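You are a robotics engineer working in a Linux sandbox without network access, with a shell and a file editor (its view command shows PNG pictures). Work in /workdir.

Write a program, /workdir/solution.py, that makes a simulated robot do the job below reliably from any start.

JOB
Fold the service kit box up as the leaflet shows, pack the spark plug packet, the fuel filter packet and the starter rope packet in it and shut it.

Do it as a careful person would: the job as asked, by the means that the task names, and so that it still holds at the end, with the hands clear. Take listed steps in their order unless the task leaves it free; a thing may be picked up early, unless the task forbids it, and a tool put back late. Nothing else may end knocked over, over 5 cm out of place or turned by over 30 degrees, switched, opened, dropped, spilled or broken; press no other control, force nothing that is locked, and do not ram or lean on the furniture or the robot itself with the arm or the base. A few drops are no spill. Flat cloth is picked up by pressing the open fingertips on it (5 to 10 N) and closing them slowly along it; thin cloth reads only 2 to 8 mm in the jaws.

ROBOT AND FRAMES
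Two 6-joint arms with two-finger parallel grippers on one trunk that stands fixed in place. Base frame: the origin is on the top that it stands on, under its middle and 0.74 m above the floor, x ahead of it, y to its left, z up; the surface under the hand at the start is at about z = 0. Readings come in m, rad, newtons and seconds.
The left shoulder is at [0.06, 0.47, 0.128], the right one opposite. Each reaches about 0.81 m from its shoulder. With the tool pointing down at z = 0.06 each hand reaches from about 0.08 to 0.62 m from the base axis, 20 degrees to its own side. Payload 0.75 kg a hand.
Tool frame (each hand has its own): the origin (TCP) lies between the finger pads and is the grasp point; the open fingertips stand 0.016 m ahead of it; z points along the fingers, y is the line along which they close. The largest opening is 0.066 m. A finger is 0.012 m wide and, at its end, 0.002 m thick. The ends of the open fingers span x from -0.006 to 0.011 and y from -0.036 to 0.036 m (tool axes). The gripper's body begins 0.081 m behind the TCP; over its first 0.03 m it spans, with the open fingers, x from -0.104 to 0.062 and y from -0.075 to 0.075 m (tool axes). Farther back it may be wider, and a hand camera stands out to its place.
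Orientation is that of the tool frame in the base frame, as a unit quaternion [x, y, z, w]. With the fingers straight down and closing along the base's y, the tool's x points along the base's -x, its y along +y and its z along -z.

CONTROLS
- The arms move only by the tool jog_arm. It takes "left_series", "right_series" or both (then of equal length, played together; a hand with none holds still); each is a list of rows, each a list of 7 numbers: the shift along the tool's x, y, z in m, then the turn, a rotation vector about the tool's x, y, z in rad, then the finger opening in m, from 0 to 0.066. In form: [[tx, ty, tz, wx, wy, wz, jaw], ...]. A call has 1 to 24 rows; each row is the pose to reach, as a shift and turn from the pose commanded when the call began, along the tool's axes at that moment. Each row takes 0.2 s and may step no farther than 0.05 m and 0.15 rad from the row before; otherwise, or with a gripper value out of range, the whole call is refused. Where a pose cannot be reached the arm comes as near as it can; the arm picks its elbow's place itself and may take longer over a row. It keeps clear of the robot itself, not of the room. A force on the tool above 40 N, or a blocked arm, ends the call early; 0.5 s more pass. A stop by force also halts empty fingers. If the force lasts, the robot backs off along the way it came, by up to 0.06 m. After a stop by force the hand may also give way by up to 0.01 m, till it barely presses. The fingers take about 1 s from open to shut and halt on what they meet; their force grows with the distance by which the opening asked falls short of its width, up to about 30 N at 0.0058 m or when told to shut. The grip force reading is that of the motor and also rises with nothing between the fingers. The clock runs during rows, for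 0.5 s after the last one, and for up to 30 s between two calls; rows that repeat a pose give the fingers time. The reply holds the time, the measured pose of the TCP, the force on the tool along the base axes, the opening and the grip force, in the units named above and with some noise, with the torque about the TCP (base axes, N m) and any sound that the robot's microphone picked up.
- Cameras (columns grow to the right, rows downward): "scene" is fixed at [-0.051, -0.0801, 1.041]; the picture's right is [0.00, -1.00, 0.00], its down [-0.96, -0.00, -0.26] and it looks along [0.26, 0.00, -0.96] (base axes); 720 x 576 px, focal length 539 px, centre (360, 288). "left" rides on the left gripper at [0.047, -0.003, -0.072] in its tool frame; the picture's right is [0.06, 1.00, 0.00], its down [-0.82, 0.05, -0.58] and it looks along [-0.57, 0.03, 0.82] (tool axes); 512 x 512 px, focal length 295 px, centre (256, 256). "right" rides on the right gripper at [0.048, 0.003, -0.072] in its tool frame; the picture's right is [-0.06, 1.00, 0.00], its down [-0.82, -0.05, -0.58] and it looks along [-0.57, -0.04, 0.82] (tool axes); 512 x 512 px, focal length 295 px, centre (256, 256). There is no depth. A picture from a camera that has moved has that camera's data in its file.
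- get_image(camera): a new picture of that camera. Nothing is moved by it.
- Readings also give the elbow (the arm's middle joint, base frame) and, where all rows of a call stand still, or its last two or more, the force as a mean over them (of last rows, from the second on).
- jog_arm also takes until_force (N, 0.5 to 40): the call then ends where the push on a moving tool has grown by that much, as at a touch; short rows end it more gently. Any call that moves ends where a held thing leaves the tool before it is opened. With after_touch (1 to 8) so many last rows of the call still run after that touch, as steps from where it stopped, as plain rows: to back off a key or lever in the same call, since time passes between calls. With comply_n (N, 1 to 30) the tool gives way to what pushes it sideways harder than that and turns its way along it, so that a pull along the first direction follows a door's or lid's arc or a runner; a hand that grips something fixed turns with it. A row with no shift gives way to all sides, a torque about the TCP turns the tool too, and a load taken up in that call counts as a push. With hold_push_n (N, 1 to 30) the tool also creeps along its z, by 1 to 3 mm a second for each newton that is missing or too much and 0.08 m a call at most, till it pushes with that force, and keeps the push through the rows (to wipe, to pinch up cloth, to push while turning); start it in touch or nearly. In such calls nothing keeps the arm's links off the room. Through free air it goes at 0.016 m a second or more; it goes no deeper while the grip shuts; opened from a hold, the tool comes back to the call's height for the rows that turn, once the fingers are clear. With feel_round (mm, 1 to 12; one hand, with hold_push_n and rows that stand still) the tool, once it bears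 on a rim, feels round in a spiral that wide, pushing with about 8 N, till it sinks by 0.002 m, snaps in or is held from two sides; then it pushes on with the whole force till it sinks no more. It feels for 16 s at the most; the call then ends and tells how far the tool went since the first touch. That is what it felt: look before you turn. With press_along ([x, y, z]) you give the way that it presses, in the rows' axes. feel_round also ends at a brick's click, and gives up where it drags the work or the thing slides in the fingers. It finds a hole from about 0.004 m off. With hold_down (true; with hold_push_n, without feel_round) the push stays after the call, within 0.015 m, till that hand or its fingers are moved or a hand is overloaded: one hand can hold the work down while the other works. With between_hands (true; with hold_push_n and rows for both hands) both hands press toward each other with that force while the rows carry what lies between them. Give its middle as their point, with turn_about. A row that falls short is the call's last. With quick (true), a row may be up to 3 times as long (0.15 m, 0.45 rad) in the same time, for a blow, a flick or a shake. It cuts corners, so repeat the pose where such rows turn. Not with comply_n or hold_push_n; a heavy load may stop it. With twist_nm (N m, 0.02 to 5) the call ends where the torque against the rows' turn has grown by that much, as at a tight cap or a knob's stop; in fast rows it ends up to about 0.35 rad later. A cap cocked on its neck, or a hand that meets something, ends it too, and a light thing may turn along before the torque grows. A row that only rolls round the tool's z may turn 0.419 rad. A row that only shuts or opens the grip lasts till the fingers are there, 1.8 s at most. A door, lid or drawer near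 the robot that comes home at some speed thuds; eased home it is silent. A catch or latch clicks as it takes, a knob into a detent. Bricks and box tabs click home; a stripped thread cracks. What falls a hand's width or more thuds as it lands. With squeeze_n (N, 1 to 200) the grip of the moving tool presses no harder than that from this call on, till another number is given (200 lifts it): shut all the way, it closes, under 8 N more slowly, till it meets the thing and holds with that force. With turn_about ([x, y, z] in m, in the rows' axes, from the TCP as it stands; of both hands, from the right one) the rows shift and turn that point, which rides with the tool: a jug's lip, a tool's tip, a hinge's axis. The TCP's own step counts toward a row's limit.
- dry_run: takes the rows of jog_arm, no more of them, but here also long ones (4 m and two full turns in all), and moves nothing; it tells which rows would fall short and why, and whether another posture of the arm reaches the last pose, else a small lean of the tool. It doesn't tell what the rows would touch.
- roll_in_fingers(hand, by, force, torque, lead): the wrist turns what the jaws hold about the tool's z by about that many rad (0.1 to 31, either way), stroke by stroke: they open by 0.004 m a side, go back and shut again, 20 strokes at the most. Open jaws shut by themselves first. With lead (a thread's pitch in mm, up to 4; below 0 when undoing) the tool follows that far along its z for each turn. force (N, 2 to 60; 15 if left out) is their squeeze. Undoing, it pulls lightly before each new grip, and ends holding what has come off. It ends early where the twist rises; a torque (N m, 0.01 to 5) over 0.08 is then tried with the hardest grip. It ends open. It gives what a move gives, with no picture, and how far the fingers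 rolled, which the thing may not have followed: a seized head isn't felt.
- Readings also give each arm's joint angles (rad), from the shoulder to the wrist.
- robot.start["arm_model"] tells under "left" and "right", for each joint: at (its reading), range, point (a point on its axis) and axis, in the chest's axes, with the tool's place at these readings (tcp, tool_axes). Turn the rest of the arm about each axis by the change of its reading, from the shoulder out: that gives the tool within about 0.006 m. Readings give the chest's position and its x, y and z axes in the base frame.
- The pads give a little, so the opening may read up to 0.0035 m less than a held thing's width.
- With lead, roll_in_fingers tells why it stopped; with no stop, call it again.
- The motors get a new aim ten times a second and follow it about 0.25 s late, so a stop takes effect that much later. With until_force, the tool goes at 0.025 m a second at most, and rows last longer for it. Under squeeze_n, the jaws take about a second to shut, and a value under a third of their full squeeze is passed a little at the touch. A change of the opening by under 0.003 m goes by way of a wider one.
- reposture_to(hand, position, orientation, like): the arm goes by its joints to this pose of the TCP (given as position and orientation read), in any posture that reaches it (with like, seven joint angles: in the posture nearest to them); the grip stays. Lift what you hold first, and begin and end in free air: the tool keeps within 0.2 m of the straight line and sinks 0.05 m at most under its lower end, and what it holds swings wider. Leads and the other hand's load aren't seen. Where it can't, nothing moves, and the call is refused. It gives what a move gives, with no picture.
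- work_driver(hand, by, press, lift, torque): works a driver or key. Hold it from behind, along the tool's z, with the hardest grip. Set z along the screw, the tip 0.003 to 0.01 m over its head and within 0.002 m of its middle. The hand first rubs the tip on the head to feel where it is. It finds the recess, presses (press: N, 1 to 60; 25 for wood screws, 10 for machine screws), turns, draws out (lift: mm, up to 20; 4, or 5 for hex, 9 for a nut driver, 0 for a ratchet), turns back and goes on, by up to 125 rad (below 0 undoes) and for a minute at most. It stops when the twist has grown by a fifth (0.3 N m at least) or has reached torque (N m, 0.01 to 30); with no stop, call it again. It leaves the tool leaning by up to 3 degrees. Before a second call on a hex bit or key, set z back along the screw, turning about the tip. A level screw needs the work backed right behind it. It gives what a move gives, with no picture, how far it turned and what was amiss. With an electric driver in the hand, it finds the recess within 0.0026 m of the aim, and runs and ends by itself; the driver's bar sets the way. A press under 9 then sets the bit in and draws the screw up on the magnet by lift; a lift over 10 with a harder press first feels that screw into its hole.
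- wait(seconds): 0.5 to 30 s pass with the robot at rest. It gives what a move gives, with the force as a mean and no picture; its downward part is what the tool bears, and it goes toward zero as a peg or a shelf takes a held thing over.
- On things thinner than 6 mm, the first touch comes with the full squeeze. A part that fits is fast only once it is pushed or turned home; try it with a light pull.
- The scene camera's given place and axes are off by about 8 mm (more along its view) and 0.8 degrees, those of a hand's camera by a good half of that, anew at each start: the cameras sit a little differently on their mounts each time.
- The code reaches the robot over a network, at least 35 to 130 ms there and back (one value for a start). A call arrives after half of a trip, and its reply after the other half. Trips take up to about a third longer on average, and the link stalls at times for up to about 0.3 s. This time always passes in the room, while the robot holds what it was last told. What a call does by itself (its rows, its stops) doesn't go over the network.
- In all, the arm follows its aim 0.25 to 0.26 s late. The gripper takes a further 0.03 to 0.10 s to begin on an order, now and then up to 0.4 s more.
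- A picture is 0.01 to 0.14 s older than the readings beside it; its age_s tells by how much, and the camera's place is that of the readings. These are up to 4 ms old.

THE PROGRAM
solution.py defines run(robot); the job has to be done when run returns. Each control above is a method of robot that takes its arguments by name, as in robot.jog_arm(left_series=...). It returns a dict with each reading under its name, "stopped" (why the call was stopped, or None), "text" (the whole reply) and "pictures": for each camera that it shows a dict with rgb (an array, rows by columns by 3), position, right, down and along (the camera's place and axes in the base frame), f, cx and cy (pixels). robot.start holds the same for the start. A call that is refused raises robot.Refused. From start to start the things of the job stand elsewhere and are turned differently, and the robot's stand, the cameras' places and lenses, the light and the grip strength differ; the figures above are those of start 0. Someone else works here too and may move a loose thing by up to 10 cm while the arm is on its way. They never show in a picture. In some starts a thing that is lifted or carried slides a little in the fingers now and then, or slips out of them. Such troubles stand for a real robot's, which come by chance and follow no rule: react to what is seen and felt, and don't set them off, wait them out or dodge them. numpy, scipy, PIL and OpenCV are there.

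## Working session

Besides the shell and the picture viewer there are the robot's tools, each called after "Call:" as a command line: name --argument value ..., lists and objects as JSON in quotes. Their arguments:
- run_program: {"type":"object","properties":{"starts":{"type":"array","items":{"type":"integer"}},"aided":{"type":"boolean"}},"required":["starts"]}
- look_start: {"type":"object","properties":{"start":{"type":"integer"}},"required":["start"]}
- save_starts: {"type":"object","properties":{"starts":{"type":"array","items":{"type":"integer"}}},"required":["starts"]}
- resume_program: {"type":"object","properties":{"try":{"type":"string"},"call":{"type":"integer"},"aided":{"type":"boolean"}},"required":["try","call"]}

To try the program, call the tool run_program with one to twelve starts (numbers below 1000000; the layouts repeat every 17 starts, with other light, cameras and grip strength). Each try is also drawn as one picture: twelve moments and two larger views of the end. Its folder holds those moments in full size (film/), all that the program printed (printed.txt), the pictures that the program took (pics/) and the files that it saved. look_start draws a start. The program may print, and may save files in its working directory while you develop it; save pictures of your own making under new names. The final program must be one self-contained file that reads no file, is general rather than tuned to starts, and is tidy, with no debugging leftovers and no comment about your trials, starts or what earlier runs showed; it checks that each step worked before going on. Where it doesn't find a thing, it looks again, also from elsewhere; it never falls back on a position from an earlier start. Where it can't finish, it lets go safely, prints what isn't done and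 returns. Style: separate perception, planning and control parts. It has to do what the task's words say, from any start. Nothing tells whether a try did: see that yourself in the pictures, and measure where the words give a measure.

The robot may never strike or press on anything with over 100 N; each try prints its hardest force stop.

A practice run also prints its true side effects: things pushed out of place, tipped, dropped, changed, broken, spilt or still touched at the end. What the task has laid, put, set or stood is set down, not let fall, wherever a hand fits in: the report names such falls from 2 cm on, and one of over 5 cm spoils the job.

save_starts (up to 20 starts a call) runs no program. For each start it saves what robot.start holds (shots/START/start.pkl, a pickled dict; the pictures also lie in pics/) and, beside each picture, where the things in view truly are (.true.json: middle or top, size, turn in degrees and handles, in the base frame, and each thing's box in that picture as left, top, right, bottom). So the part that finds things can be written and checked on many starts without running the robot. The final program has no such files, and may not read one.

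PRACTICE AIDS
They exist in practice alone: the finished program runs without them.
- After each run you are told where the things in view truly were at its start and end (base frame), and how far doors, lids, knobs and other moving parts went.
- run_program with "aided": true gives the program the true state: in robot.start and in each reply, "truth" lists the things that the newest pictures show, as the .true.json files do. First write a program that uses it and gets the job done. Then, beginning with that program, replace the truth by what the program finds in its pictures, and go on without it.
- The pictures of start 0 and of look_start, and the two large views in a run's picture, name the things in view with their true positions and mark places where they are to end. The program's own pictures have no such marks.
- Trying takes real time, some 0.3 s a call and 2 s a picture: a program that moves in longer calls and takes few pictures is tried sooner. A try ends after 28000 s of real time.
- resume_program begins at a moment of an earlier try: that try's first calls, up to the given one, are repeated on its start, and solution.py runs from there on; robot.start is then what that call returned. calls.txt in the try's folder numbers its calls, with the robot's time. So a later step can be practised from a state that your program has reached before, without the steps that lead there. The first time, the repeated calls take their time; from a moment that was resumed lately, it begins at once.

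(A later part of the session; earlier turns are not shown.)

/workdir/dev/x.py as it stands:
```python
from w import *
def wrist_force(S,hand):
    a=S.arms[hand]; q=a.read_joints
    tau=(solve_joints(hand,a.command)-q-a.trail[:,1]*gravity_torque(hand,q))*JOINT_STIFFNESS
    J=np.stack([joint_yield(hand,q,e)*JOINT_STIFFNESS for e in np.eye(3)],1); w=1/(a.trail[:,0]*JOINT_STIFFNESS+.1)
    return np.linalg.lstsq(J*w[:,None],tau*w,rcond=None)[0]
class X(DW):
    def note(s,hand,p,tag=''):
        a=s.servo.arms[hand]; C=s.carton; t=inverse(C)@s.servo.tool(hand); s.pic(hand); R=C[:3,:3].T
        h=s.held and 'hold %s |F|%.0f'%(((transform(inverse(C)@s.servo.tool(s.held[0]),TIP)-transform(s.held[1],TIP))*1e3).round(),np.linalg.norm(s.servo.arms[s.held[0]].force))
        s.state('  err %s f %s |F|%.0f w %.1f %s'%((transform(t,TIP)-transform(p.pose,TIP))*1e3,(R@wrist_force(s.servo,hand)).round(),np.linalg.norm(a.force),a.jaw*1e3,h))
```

```bash
cd /workdir && wc -l src/*.py dev/*.py solution.py && cat solution.py
```

```text
   378 src/10_geometry.py
   258 src/20_perception.py
   310 src/30_strokes.py
   310 src/40_planner.py
   196 src/50_servo.py
   160 src/60_job.py
    68 dev/ba.py
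     8 dev/bx.py
    28 dev/cal.py
    16 dev/cg.py
  1612 dev/core.py
   151 dev/ex.py
    17 dev/f2.py
    16 dev/fing.py
    14 dev/fr.py
    47 dev/h.py
     9 dev/hist.py
    21 dev/kfit.py
    18 dev/kfit2.py
     8 dev/kfit3.py
    24 dev/kfit4.py
    30 dev/kin0.py
    27 dev/kp.py
     9 dev/kp2.py
    12 dev/lg.py
    61 dev/lib0.py
     9 dev/mont.py
    30 dev/ov.py
    17 dev/t_est.py
    19 dev/t_plan.py
    10 dev/t_plan2.py
    44 dev/w.py
    11 dev/x.py
    17 solution.py
  3965 total
import sys; sys.path.insert(0,'/workdir/dev')
from x import *
class Y(X):
    def _shut(s,hand,legs):
        s.snap('hover'); s.play(hand, legs["reach"])
        w=legs['work']
        s.play(hand, w[:7], onward=True); s.note(hand,w[6])
        s.play(hand, w[7:], onward=True); s.note(hand,w[-1]); s.snap()
        for p in legs['tuck']:
            s.play(hand,[p],0.005,onward=True); s.note(hand,p)
        s.snap('down')
        s.play(hand, legs["leave"], onward=True)
def run(robot):
    d=Y(robot,('052_start4',396)); s=d
    d.do(ear_step,'right back ear'); d.snap(); d.do(raise_step,'back wall'); d.snap()
    d.do(shut_step,'lid'); d.snap(); d.let_go()
    for k in range(3): d.servo.wait(10); d.state()
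```

```bash
cd /workdir && cat src/10_geometry.py
```

```text
import itertools
import re
from collections import namedtuple

import cv2
import numpy as np
from scipy.sparse import csgraph, csr_matrix
from scipy.spatial.distance import cdist
from scipy.spatial.transform import Rotation

# ======================================================================================
# Geometry: poses (4 x 4 matrices), the arms and the carton
# ======================================================================================

EX, EY, EZ = np.eye(3)
HANDS = ("left", "right")
OTHER = {"left": "right", "right": "left"}
DEG = np.pi / 180


def unit(v):
    v = np.asarray(v, float)
    return v / np.maximum(np.linalg.norm(v, axis=-1, keepdims=True), 1e-12)


def rotation(vector):
    angle = max(float(np.dot(vector, vector)) ** 0.5, 1e-12)
    x, y, z = np.divide(vector, angle)
    K = np.array([[0, -z, y], [z, 0, -x], [-y, x, 0]])
    return np.eye(3) + np.sin(angle) * K + (1 - np.cos(angle)) * K @ K


def rotation_vector(matrix):
    return Rotation.from_matrix(matrix).as_rotvec()


def pose(position=(0, 0, 0), axes=np.eye(3)):
    T = np.eye(4)
    T[:3, :3], T[:3, 3] = axes, position
    return T


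def inverse(T):
    return pose(-T[:3, :3].T @ T[:3, 3], T[:3, :3].T)


def transform(T, points):
    return np.asarray(points, float) @ T[:3, :3].T + T[:3, 3]


def _about(axis, angle):
    c, s = np.cos(angle), np.sin(angle)
    i, j = (axis + 1) % 3, (axis + 2) % 3
    R = np.zeros(np.shape(angle) + (3, 3))
    R[..., axis, axis] = 1
    R[..., i, i] = R[..., j, j] = c
    R[..., j, i], R[..., i, j] = s, -s
    return R


def table_pose(x, y, yaw):
    T = np.zeros(np.shape(yaw) + (4, 4))
    T[..., :3, :3], T[..., 0, 3], T[..., 1, 3], T[..., 3, 3] = _about(2, yaw), x, y, 1
    return T


def table_place(T):
    return np.array([T[0, 3], T[1, 3], np.arctan2(T[1, 0], T[0, 0])])


def raised(T, height):
    return pose(height * EZ) @ T


def withdrawn(T, distance):
    return T @ pose(-distance * EZ)


def turn_about(point, vector):
    R = rotation(vector)
    return pose(point - R @ point, R)


def tool_axes(pointing, closing):
    """Tool orientation from the way the fingers point and the line along which they close."""
    z = unit(pointing)
    y = unit(closing - z * (z @ closing))
    return np.column_stack([np.cross(y, z), y, z])


def blend(A, B, t):
    turn = rotation_vector(A[:3, :3].T @ B[:3, :3])
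    return pose(A[:3, 3] + t * (B[:3, 3] - A[:3, 3]), A[:3, :3] @ rotation(t * turn))


def wrap(angle):
    return (angle + np.pi) % (2 * np.pi) - np.pi


# ---- arms ----------------------------------------------------------------------------

SHOULDER = {"left": np.array([0.06, 0.47, 0.128]), "right": np.array([0.06, -0.47, 0.128])}
SENSE = {"left": -1.0, "right": 1.0}
UPPER_ARM, FOREARM, HAND_LENGTH, ELBOW_SET = 0.3059, 0.3, 0.2, 0.1962
JOINT_LOW = np.array([-2.9, -1.7, 0.35, -2.0, 0.3, -2.95])
JOINT_HIGH = np.array([2.9, 1.14, 3.0, 2.0, 2.1, 2.95])
JOINT_STIFFNESS = np.array([155, 260, 230, 55, 62, 30.0])      # N m per rad
JOINT_FRICTION = np.array([0.15, 2.6, 2.0, 0.1, 0.2, 0.05])     # N m, as it shows in the force reading
JAW_OPEN = 0.066
TIP = np.array([0.0035, 0.0, 0.0155])      # middle of the shut fingertips in the tool frame
NO_FORCE = np.zeros(3)

Waypoint = namedtuple("Waypoint", "pose jaw force", defaults=(None, NO_FORCE))


def arm_chain(hand, q):
    """Tool poses, elbows and wrists for joint angles q (..., 6)."""
    q, s = np.asarray(q, float), SENSE[hand]
    waist = _about(2, s * q[..., 0])
    elbow = SHOULDER[hand] + UPPER_ARM * (waist @ _about(1, q[..., 1] + ELBOW_SET))[..., 2]
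    forearm = waist @ _about(1, q[..., 1] + q[..., 2])
    wrist = elbow + FOREARM * forearm[..., 2]
    R = forearm @ _about(2, s * q[..., 3]) @ _about(1, q[..., 4]) @ _about(2, s * q[..., 5])
    T = np.zeros(q.shape[:-1] + (4, 4))
    T[..., :3, :3], T[..., :3, 3], T[..., 3, 3] = R, wrist + HAND_LENGTH * R[..., 2], 1
    return T, elbow, wrist


def forward(hand, q):
    return arm_chain(hand, q)[0]


def solve_joints(hand, T):
    """Joint angles (elbow up, wrist bent forward) for tool poses T (..., 4, 4); a pose out of
    reach gives the stretched arm, which lies outside the joint limits."""
    s, R = SENSE[hand], T[..., :3, :3]
    d = T[..., :3, 3] - HAND_LENGTH * R[..., 2] - SHOULDER[hand]
    yaw = np.arctan2(d[..., 1], d[..., 0])
    cos = np.clip(((d * d).sum(-1) - UPPER_ARM ** 2 - FOREARM ** 2) / (2 * UPPER_ARM * FOREARM), -1, 1)
    bend = np.arccos(cos)
    lift = (np.arctan2(np.hypot(d[..., 0], d[..., 1]), d[..., 2])
            - np.arctan2(FOREARM * np.sin(bend), UPPER_ARM + FOREARM * cos))
    M = np.swapaxes(_about(2, yaw) @ _about(1, lift + bend), -1, -2) @ R
    return np.stack([s * yaw, lift - ELBOW_SET, bend + ELBOW_SET, s * np.arctan2(M[..., 1, 2], M[..., 0, 2]),
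                     np.arccos(np.clip(M[..., 2, 2], -1, 1)), s * np.arctan2(M[..., 2, 1], -M[..., 2, 0])], -1)


def joint_margin(q):
    return np.minimum(q - JOINT_LOW, JOINT_HIGH - q).min(-1)


def joint_axes(hand, q):
    """Direction of each joint's axis and a point on it."""
    (T, elbow, wrist), s = arm_chain(hand, q), SENSE[hand]
    waist = _about(2, s * q[0])
    forearm = waist @ _about(1, q[1] + q[2])
    axes = [s * EZ, waist[:, 1], waist[:, 1], s * forearm[:, 2], (forearm @ _about(2, s * q[3]))[:, 1], s * T[:3, 2]]
    return np.array(axes), np.array([SHOULDER[hand], SHOULDER[hand], elbow, wrist, wrist, wrist])


def gravity_torque(hand, q):
    (T, elbow, wrist), (axes, points) = arm_chain(hand, q), joint_axes(hand, q)
    links = [(0.8, 0.35 * SHOULDER[hand] + 0.65 * elbow, 2), (0.75, 0.4 * elbow + 0.6 * wrist, 3),
             (0.65, wrist + T[:3, :3] @ [-0.01, 0, 0.085], 6)]
    torque = np.zeros(6)
    for mass, centre, n in links:
        torque[:n] += (np.cross(centre - points[:n], -9.81 * mass * EZ) * axes[:n]).sum(1)
    return torque


def joint_yield(hand, q, force):
    """How far the joints give way when the fingertips exert force."""
    axes, points = joint_axes(hand, q)
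    return np.cross(axes, transform(forward(hand, q), TIP) - points) @ force / JOINT_STIFFNESS


def bracing(force):
    """The force of the hand that holds the carton down while the other exerts force; the table's friction helps it."""
    return np.r_[-0.6 * force[:2], -16.0 - 0.6 * max(force[2], 0)]


def friction_force(hand, q, heading):
    """What the joints' friction adds to the force that the arm believes it exerts."""
    axes, points = joint_axes(hand, q)
    return np.linalg.solve(np.hstack([np.cross(axes, forward(hand, q)[:3, 3] - points), axes]), JOINT_FRICTION * heading)[:3]


def push_reading(hand, q, force):
    """About what the arm reads while it builds up force against the friction of its shoulder and elbow; q is (..., 6)."""
    T, elbow, wrist = arm_chain(hand, q)
    axis = unit(np.cross(EZ, wrist - SHOULDER[hand]))
    a, b = (JOINT_FRICTION[j] * np.sign((np.cross(axis, T[..., :3, 3] - joint) * force).sum(-1, keepdims=True))
            for j, joint in ((1, SHOULDER[hand]), (2, elbow)))
    friction = (a * (wrist - elbow) - b * (wrist - SHOULDER[hand])) / (UPPER_ARM * FOREARM * np.sin(q[..., 2:3] - ELBOW_SET) + 1e-6)
    return np.linalg.norm(force + friction, axis=-1)


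def fingertip(side, jaw):
    """Middle of one fingertip's inner edge in the tool frame; side 0 gives the point between both."""
    return TIP + side * jaw / 2 * EY


def tool_at(point, axes, tool_point=TIP):
    """The tool pose that puts tool_point on point."""
    return pose(np.asarray(point, float) - axes @ tool_point, axes)


# Balls that enclose the robot: x, y, z in the tool frame and radius, in mm.
_FINGER = np.array([(3.5, 2, 10, 5.5), (3.5, 3.5, 0, 8), (3.5, 6, -15, 11), (3.5, 9, -34, 15), (3.5, 13, -55, 19),
                    (0, 21, -72, 20)])
_PALM = np.array([(0, y, -93, 29) for y in (-50, -25, 0, 25, 50)]
                 + [(47, 0, -72, 22), (-82, 0, -108, 31), (-48, 0, -112, 28), (0, 0, -130, 36), (0, 0, -168, 36), (0, 0, -200, 40)])
GRIPPER_BALLS = np.vstack([np.stack([_FINGER, _FINGER * [1, -1, 1, 1]], 1).reshape(-1, 4), _PALM]) / 1000
JAW_TRAVEL = np.outer([0.5, -0.5] * len(_FINGER) + [0] * len(_PALM), EY)
ABOVE_TIPS, ABOVE_FINGERS = slice(4, None), slice(2 * len(_FINGER), None)


def balls_of(centres, radius):
    return np.concatenate([centres, np.broadcast_to(radius, np.shape(centres)[:-1])[..., None]], -1)


def gripper_balls(T, jaw):
    local = GRIPPER_BALLS[:, :3] + np.asarray(jaw, float)[..., None, None] * JAW_TRAVEL
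    return balls_of(local @ np.swapaxes(T[..., :3, :3], -1, -2) + T[..., None, :3, 3], GRIPPER_BALLS[:, 3])


def arm_balls(hand, q, jaw):
    T, elbow, wrist = arm_chain(hand, q)
    links = [wrist + t * (elbow - wrist) for t in (0.17, 0.34, 0.5, 0.67, 0.84, 1)]
    links += [elbow + t * (SHOULDER[hand] - elbow) for t in (0.2, 0.4)]
    return np.concatenate([gripper_balls(T, jaw), balls_of(np.stack(links, -2), 0.045)], -2)


def gap_between(balls, others):
    """Least gap between each group of balls (..., n, 4) and the others (m, 4)."""
    others = np.reshape(others, (-1, 4))
    if not len(others):
        return np.ones(balls.shape[:-2])
    parts = np.array_split(balls.reshape(-1, 4), 1 + balls.size * len(others) // 4000000)
    gaps = np.concatenate([(cdist(part[:, :3], others[:, :3]) - others[:, 3]).min(1) - part[:, 3] for part in parts])
    return gaps.reshape(balls.shape[:-1]).min(-1)


# ---- carton --------------------------------------------------------------------------
# Carton frame: origin on the table under the middle of the floor, x across, y towards the lid.

CARD = 0.003
HALF_WIDTH, HALF_DEPTH, RIM = 0.0965, 0.0616, 0.050
EAR_HINGE, WING_HINGE, LID_HINGE, FLAP_HINGE = 0.0584, 0.092, 0.1085, 0.2216

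Panel = namedtuple("Panel", "parent hinge outward outline cut")


def _panel(parent, hinge, outward, corners, creases, mirror=1):
    """corners run anticlockwise, in mm on the flat blank; creases numbers the sides that are not cut."""
    outline = np.array(corners, float) * [mirror, 1] / 1000
    cut = [(outline[i], outline[(i + 1) % len(outline)])[::mirror] for i in range(len(outline)) if i not in creases]
    return Panel(parent, np.array([hinge[0] * mirror, hinge[1], CARD / 2]),
                 np.array([outward[0] * mirror, outward[1], 0.0]), outline[::mirror], cut)


def _both_halves(corners):
    return corners + [(-x, y) for x, y in corners[::-1]]


def _blank():
    floor = _panel(None, (0, 0), (0, 1), _both_halves([(96.5, -61.6), (96.5, 61.6)]), range(4))
    for x0, x1 in ((0.035, 0.0715), (-0.0715, -0.035)):
        slot = np.array([(x0, -0.0528), (x1, -0.0528), (x1, -0.0571), (x0, -0.0571)])
        floor.cut.extend(zip(slot, np.roll(slot, -1, 0)))
    panels = {
        "floor": floor,
        "front wall": _panel("floor", (0, -HALF_DEPTH), (0, -1), _both_halves([(98.2, -109.2), (98.2, -61.6)]), (1, 3)),
        "wall top": _panel("front wall", (0, -0.1087), (0, -1), _both_halves([(93.9, -115.6), (94.3, -109.2)]), (1, 3)),
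        "inner wall": _panel("wall top", (0, -0.1156), (0, -1), _both_halves(
            [(36.2, -160.8), (37.2, -163.8), (69.4, -163.8), (70.4, -160.8), (91.2, -160.8), (93.9, -115.6)]), (5,)),
        "back wall": _panel("floor", (0, HALF_DEPTH), (0, 1), _both_halves([(96.9, 61.6), (96.9, 108.5)]), (1, 3)),
        "lid": _panel("back wall", (0, LID_HINGE), (0, 1), _both_halves([(93, 108.5), (93, 222.5)]), range(4)),
        "flap": _panel("lid", (0, FLAP_HINGE), (0, 1), _both_halves([(87.5, 222.5), (75.9, 261.8)]), (3,)),
    }
    for name, s in (("left", -1), ("right", 1)):
        side = name + " side"
        panels[side] = _panel("floor", (HALF_WIDTH, 0), (1, 0),
                              [(96.5, -58.4), (143.9, -58.4), (143.9, 58.4), (96.5, 58.4)], (0, 2, 3), s)
        panels[name + " front ear"] = _panel(
            side, (0.121, -EAR_HINGE), (0, -1),
            [(99.9, -58.4), (99.9, -118.3), (131.9, -118.3), (142, -98.2), (142, -58.4)], (4,), s)
        panels[name + " back ear"] = _panel(
            side, (0.121, EAR_HINGE), (0, 1), [(99.9, 58.4), (142, 58.4), (142, 93.3), (132, 113.4), (99.9, 113.4)], (0,), s)
        panels[name + " wing"] = _panel(
            "lid", (WING_HINGE, 0.165), (1, 0), [(93, 115.5), (102.5, 117.7), (114.8, 129.4), (123.8, 143.3),
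                                                 (131.5, 158.6), (131.5, 200.9), (93, 216)], (6,), s)
    return panels


PANELS = _blank()
FLAT = {name: 0.0 for name in PANELS}
HINGE_AXES = {name: np.cross(panel.outward, EZ) for name, panel in PANELS.items()}


def panel_pose(angles, name):
    """The pose that takes a panel's points from the flat blank to their folded places."""
    panel = PANELS[name]
    if panel.parent is None:
        return np.eye(4)
    return panel_pose(angles, panel.parent) @ turn_about(panel.hinge, angles[name] * HINGE_AXES[name])


def panel_poses(angles):
    return {name: panel_pose(angles, name) for name in PANELS}


def inside_outline(outline, points):
    """Which of the points (..., 2) lie in the polygon."""
    a, b = outline, np.roll(outline, -1, 0)
    x, y = points[..., 0, None], points[..., 1, None]
    crossing = a[:, 0] + (y - a[:, 1]) * (b[:, 0] - a[:, 0]) / np.where(b[:, 1] == a[:, 1], 1, b[:, 1] - a[:, 1])
    return (((a[:, 1] > y) != (b[:, 1] > y)) & (x < crossing)).sum(-1) % 2 == 1


def along_segments(segments, spacing):
    """Evenly spread points on line segments, with the direction of the segment at each."""
    points, directions = [], []
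    for a, b in segments:
        n = max(1, int(np.linalg.norm(b - a) / spacing))
        points.append(a + np.outer(np.arange(1, n + 1) / (n + 1), b - a))
        directions.append(np.tile(unit(b - a), (n, 1)))
    return np.vstack(points), np.vstack(directions)


def lifted(points, z):
    return np.concatenate([points, np.full(np.shape(points)[:-1] + (1,), z)], -1)


def _face_points(outline, spacing):
    low, high = outline.min(0), outline.max(0)
    counts = np.maximum(np.round((high - low) / spacing), 1).astype(int)
    grid = np.stack(np.meshgrid(*[(np.arange(n) + 0.5) / n for n in counts]), -1).reshape(-1, 2)
    points = low + grid * (high - low)
    return points[inside_outline(outline, points)]


CUT_EDGES = {name: along_segments(panel.cut, 0.003) for name, panel in PANELS.items() if panel.cut}
FACE_POINTS = {name: _face_points(panel.outline, 0.012) for name, panel in PANELS.items()}
RIM_POINTS = {name: np.vstack([panel.outline, along_segments(zip(panel.outline, np.roll(panel.outline, -1, 0)), 0.012)[0]])
              for name, panel in PANELS.items()}


def carton_balls(angles, names=PANELS, table=np.eye(4)):
    """Small balls all over those parts of the named panels that stand above the table."""
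    poses = panel_poses(angles)
    points = np.vstack([np.zeros((0, 3))] + [transform(poses[name], lifted(np.vstack([RIM_POINTS[name], FACE_POINTS[name]]), CARD / 2))
                                             for name in names])
    return balls_of(transform(table, points[points[:, 2] > 2 * CARD]), CARD / 2)


def carton_rim(angles):
    poses = panel_poses(angles)
    return np.vstack([transform(poses[name], lifted(RIM_POINTS[name], CARD / 2)) for name in PANELS])


# A crease is a spring up to its elastic range. Beyond, it folds under a steady moment and keeps part of the fold.
CREASE_MOMENT, CREASE_RANGE, CREASE_SET = 1.8, 14.5 * DEG, 0.585      # the moment in N m per m of crease


def rest_after(fold):
    return max(0.0, CREASE_SET * (fold - CREASE_RANGE))


def crease_moment(name, angle, rest):
    length, farthest = np.ptp(PANELS[name].outline @ HINGE_AXES[name][:2]), CREASE_RANGE + max(rest, 0) / CREASE_SET
    return CREASE_MOMENT * length * np.clip((angle - rest) / (farthest - rest), -1, 1)


# ---- other things --------------------------------------------------------------------

PACKETS = {"starter rope": (0.056, 0.046, 0.018), "fuel filter": (0.046, 0.030, 0.020), "spark plug": (0.075, 0.022, 0.020)}
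LEAFLET = (0.420, 0.193, 0.265)      # a board that leans back along its own y
```

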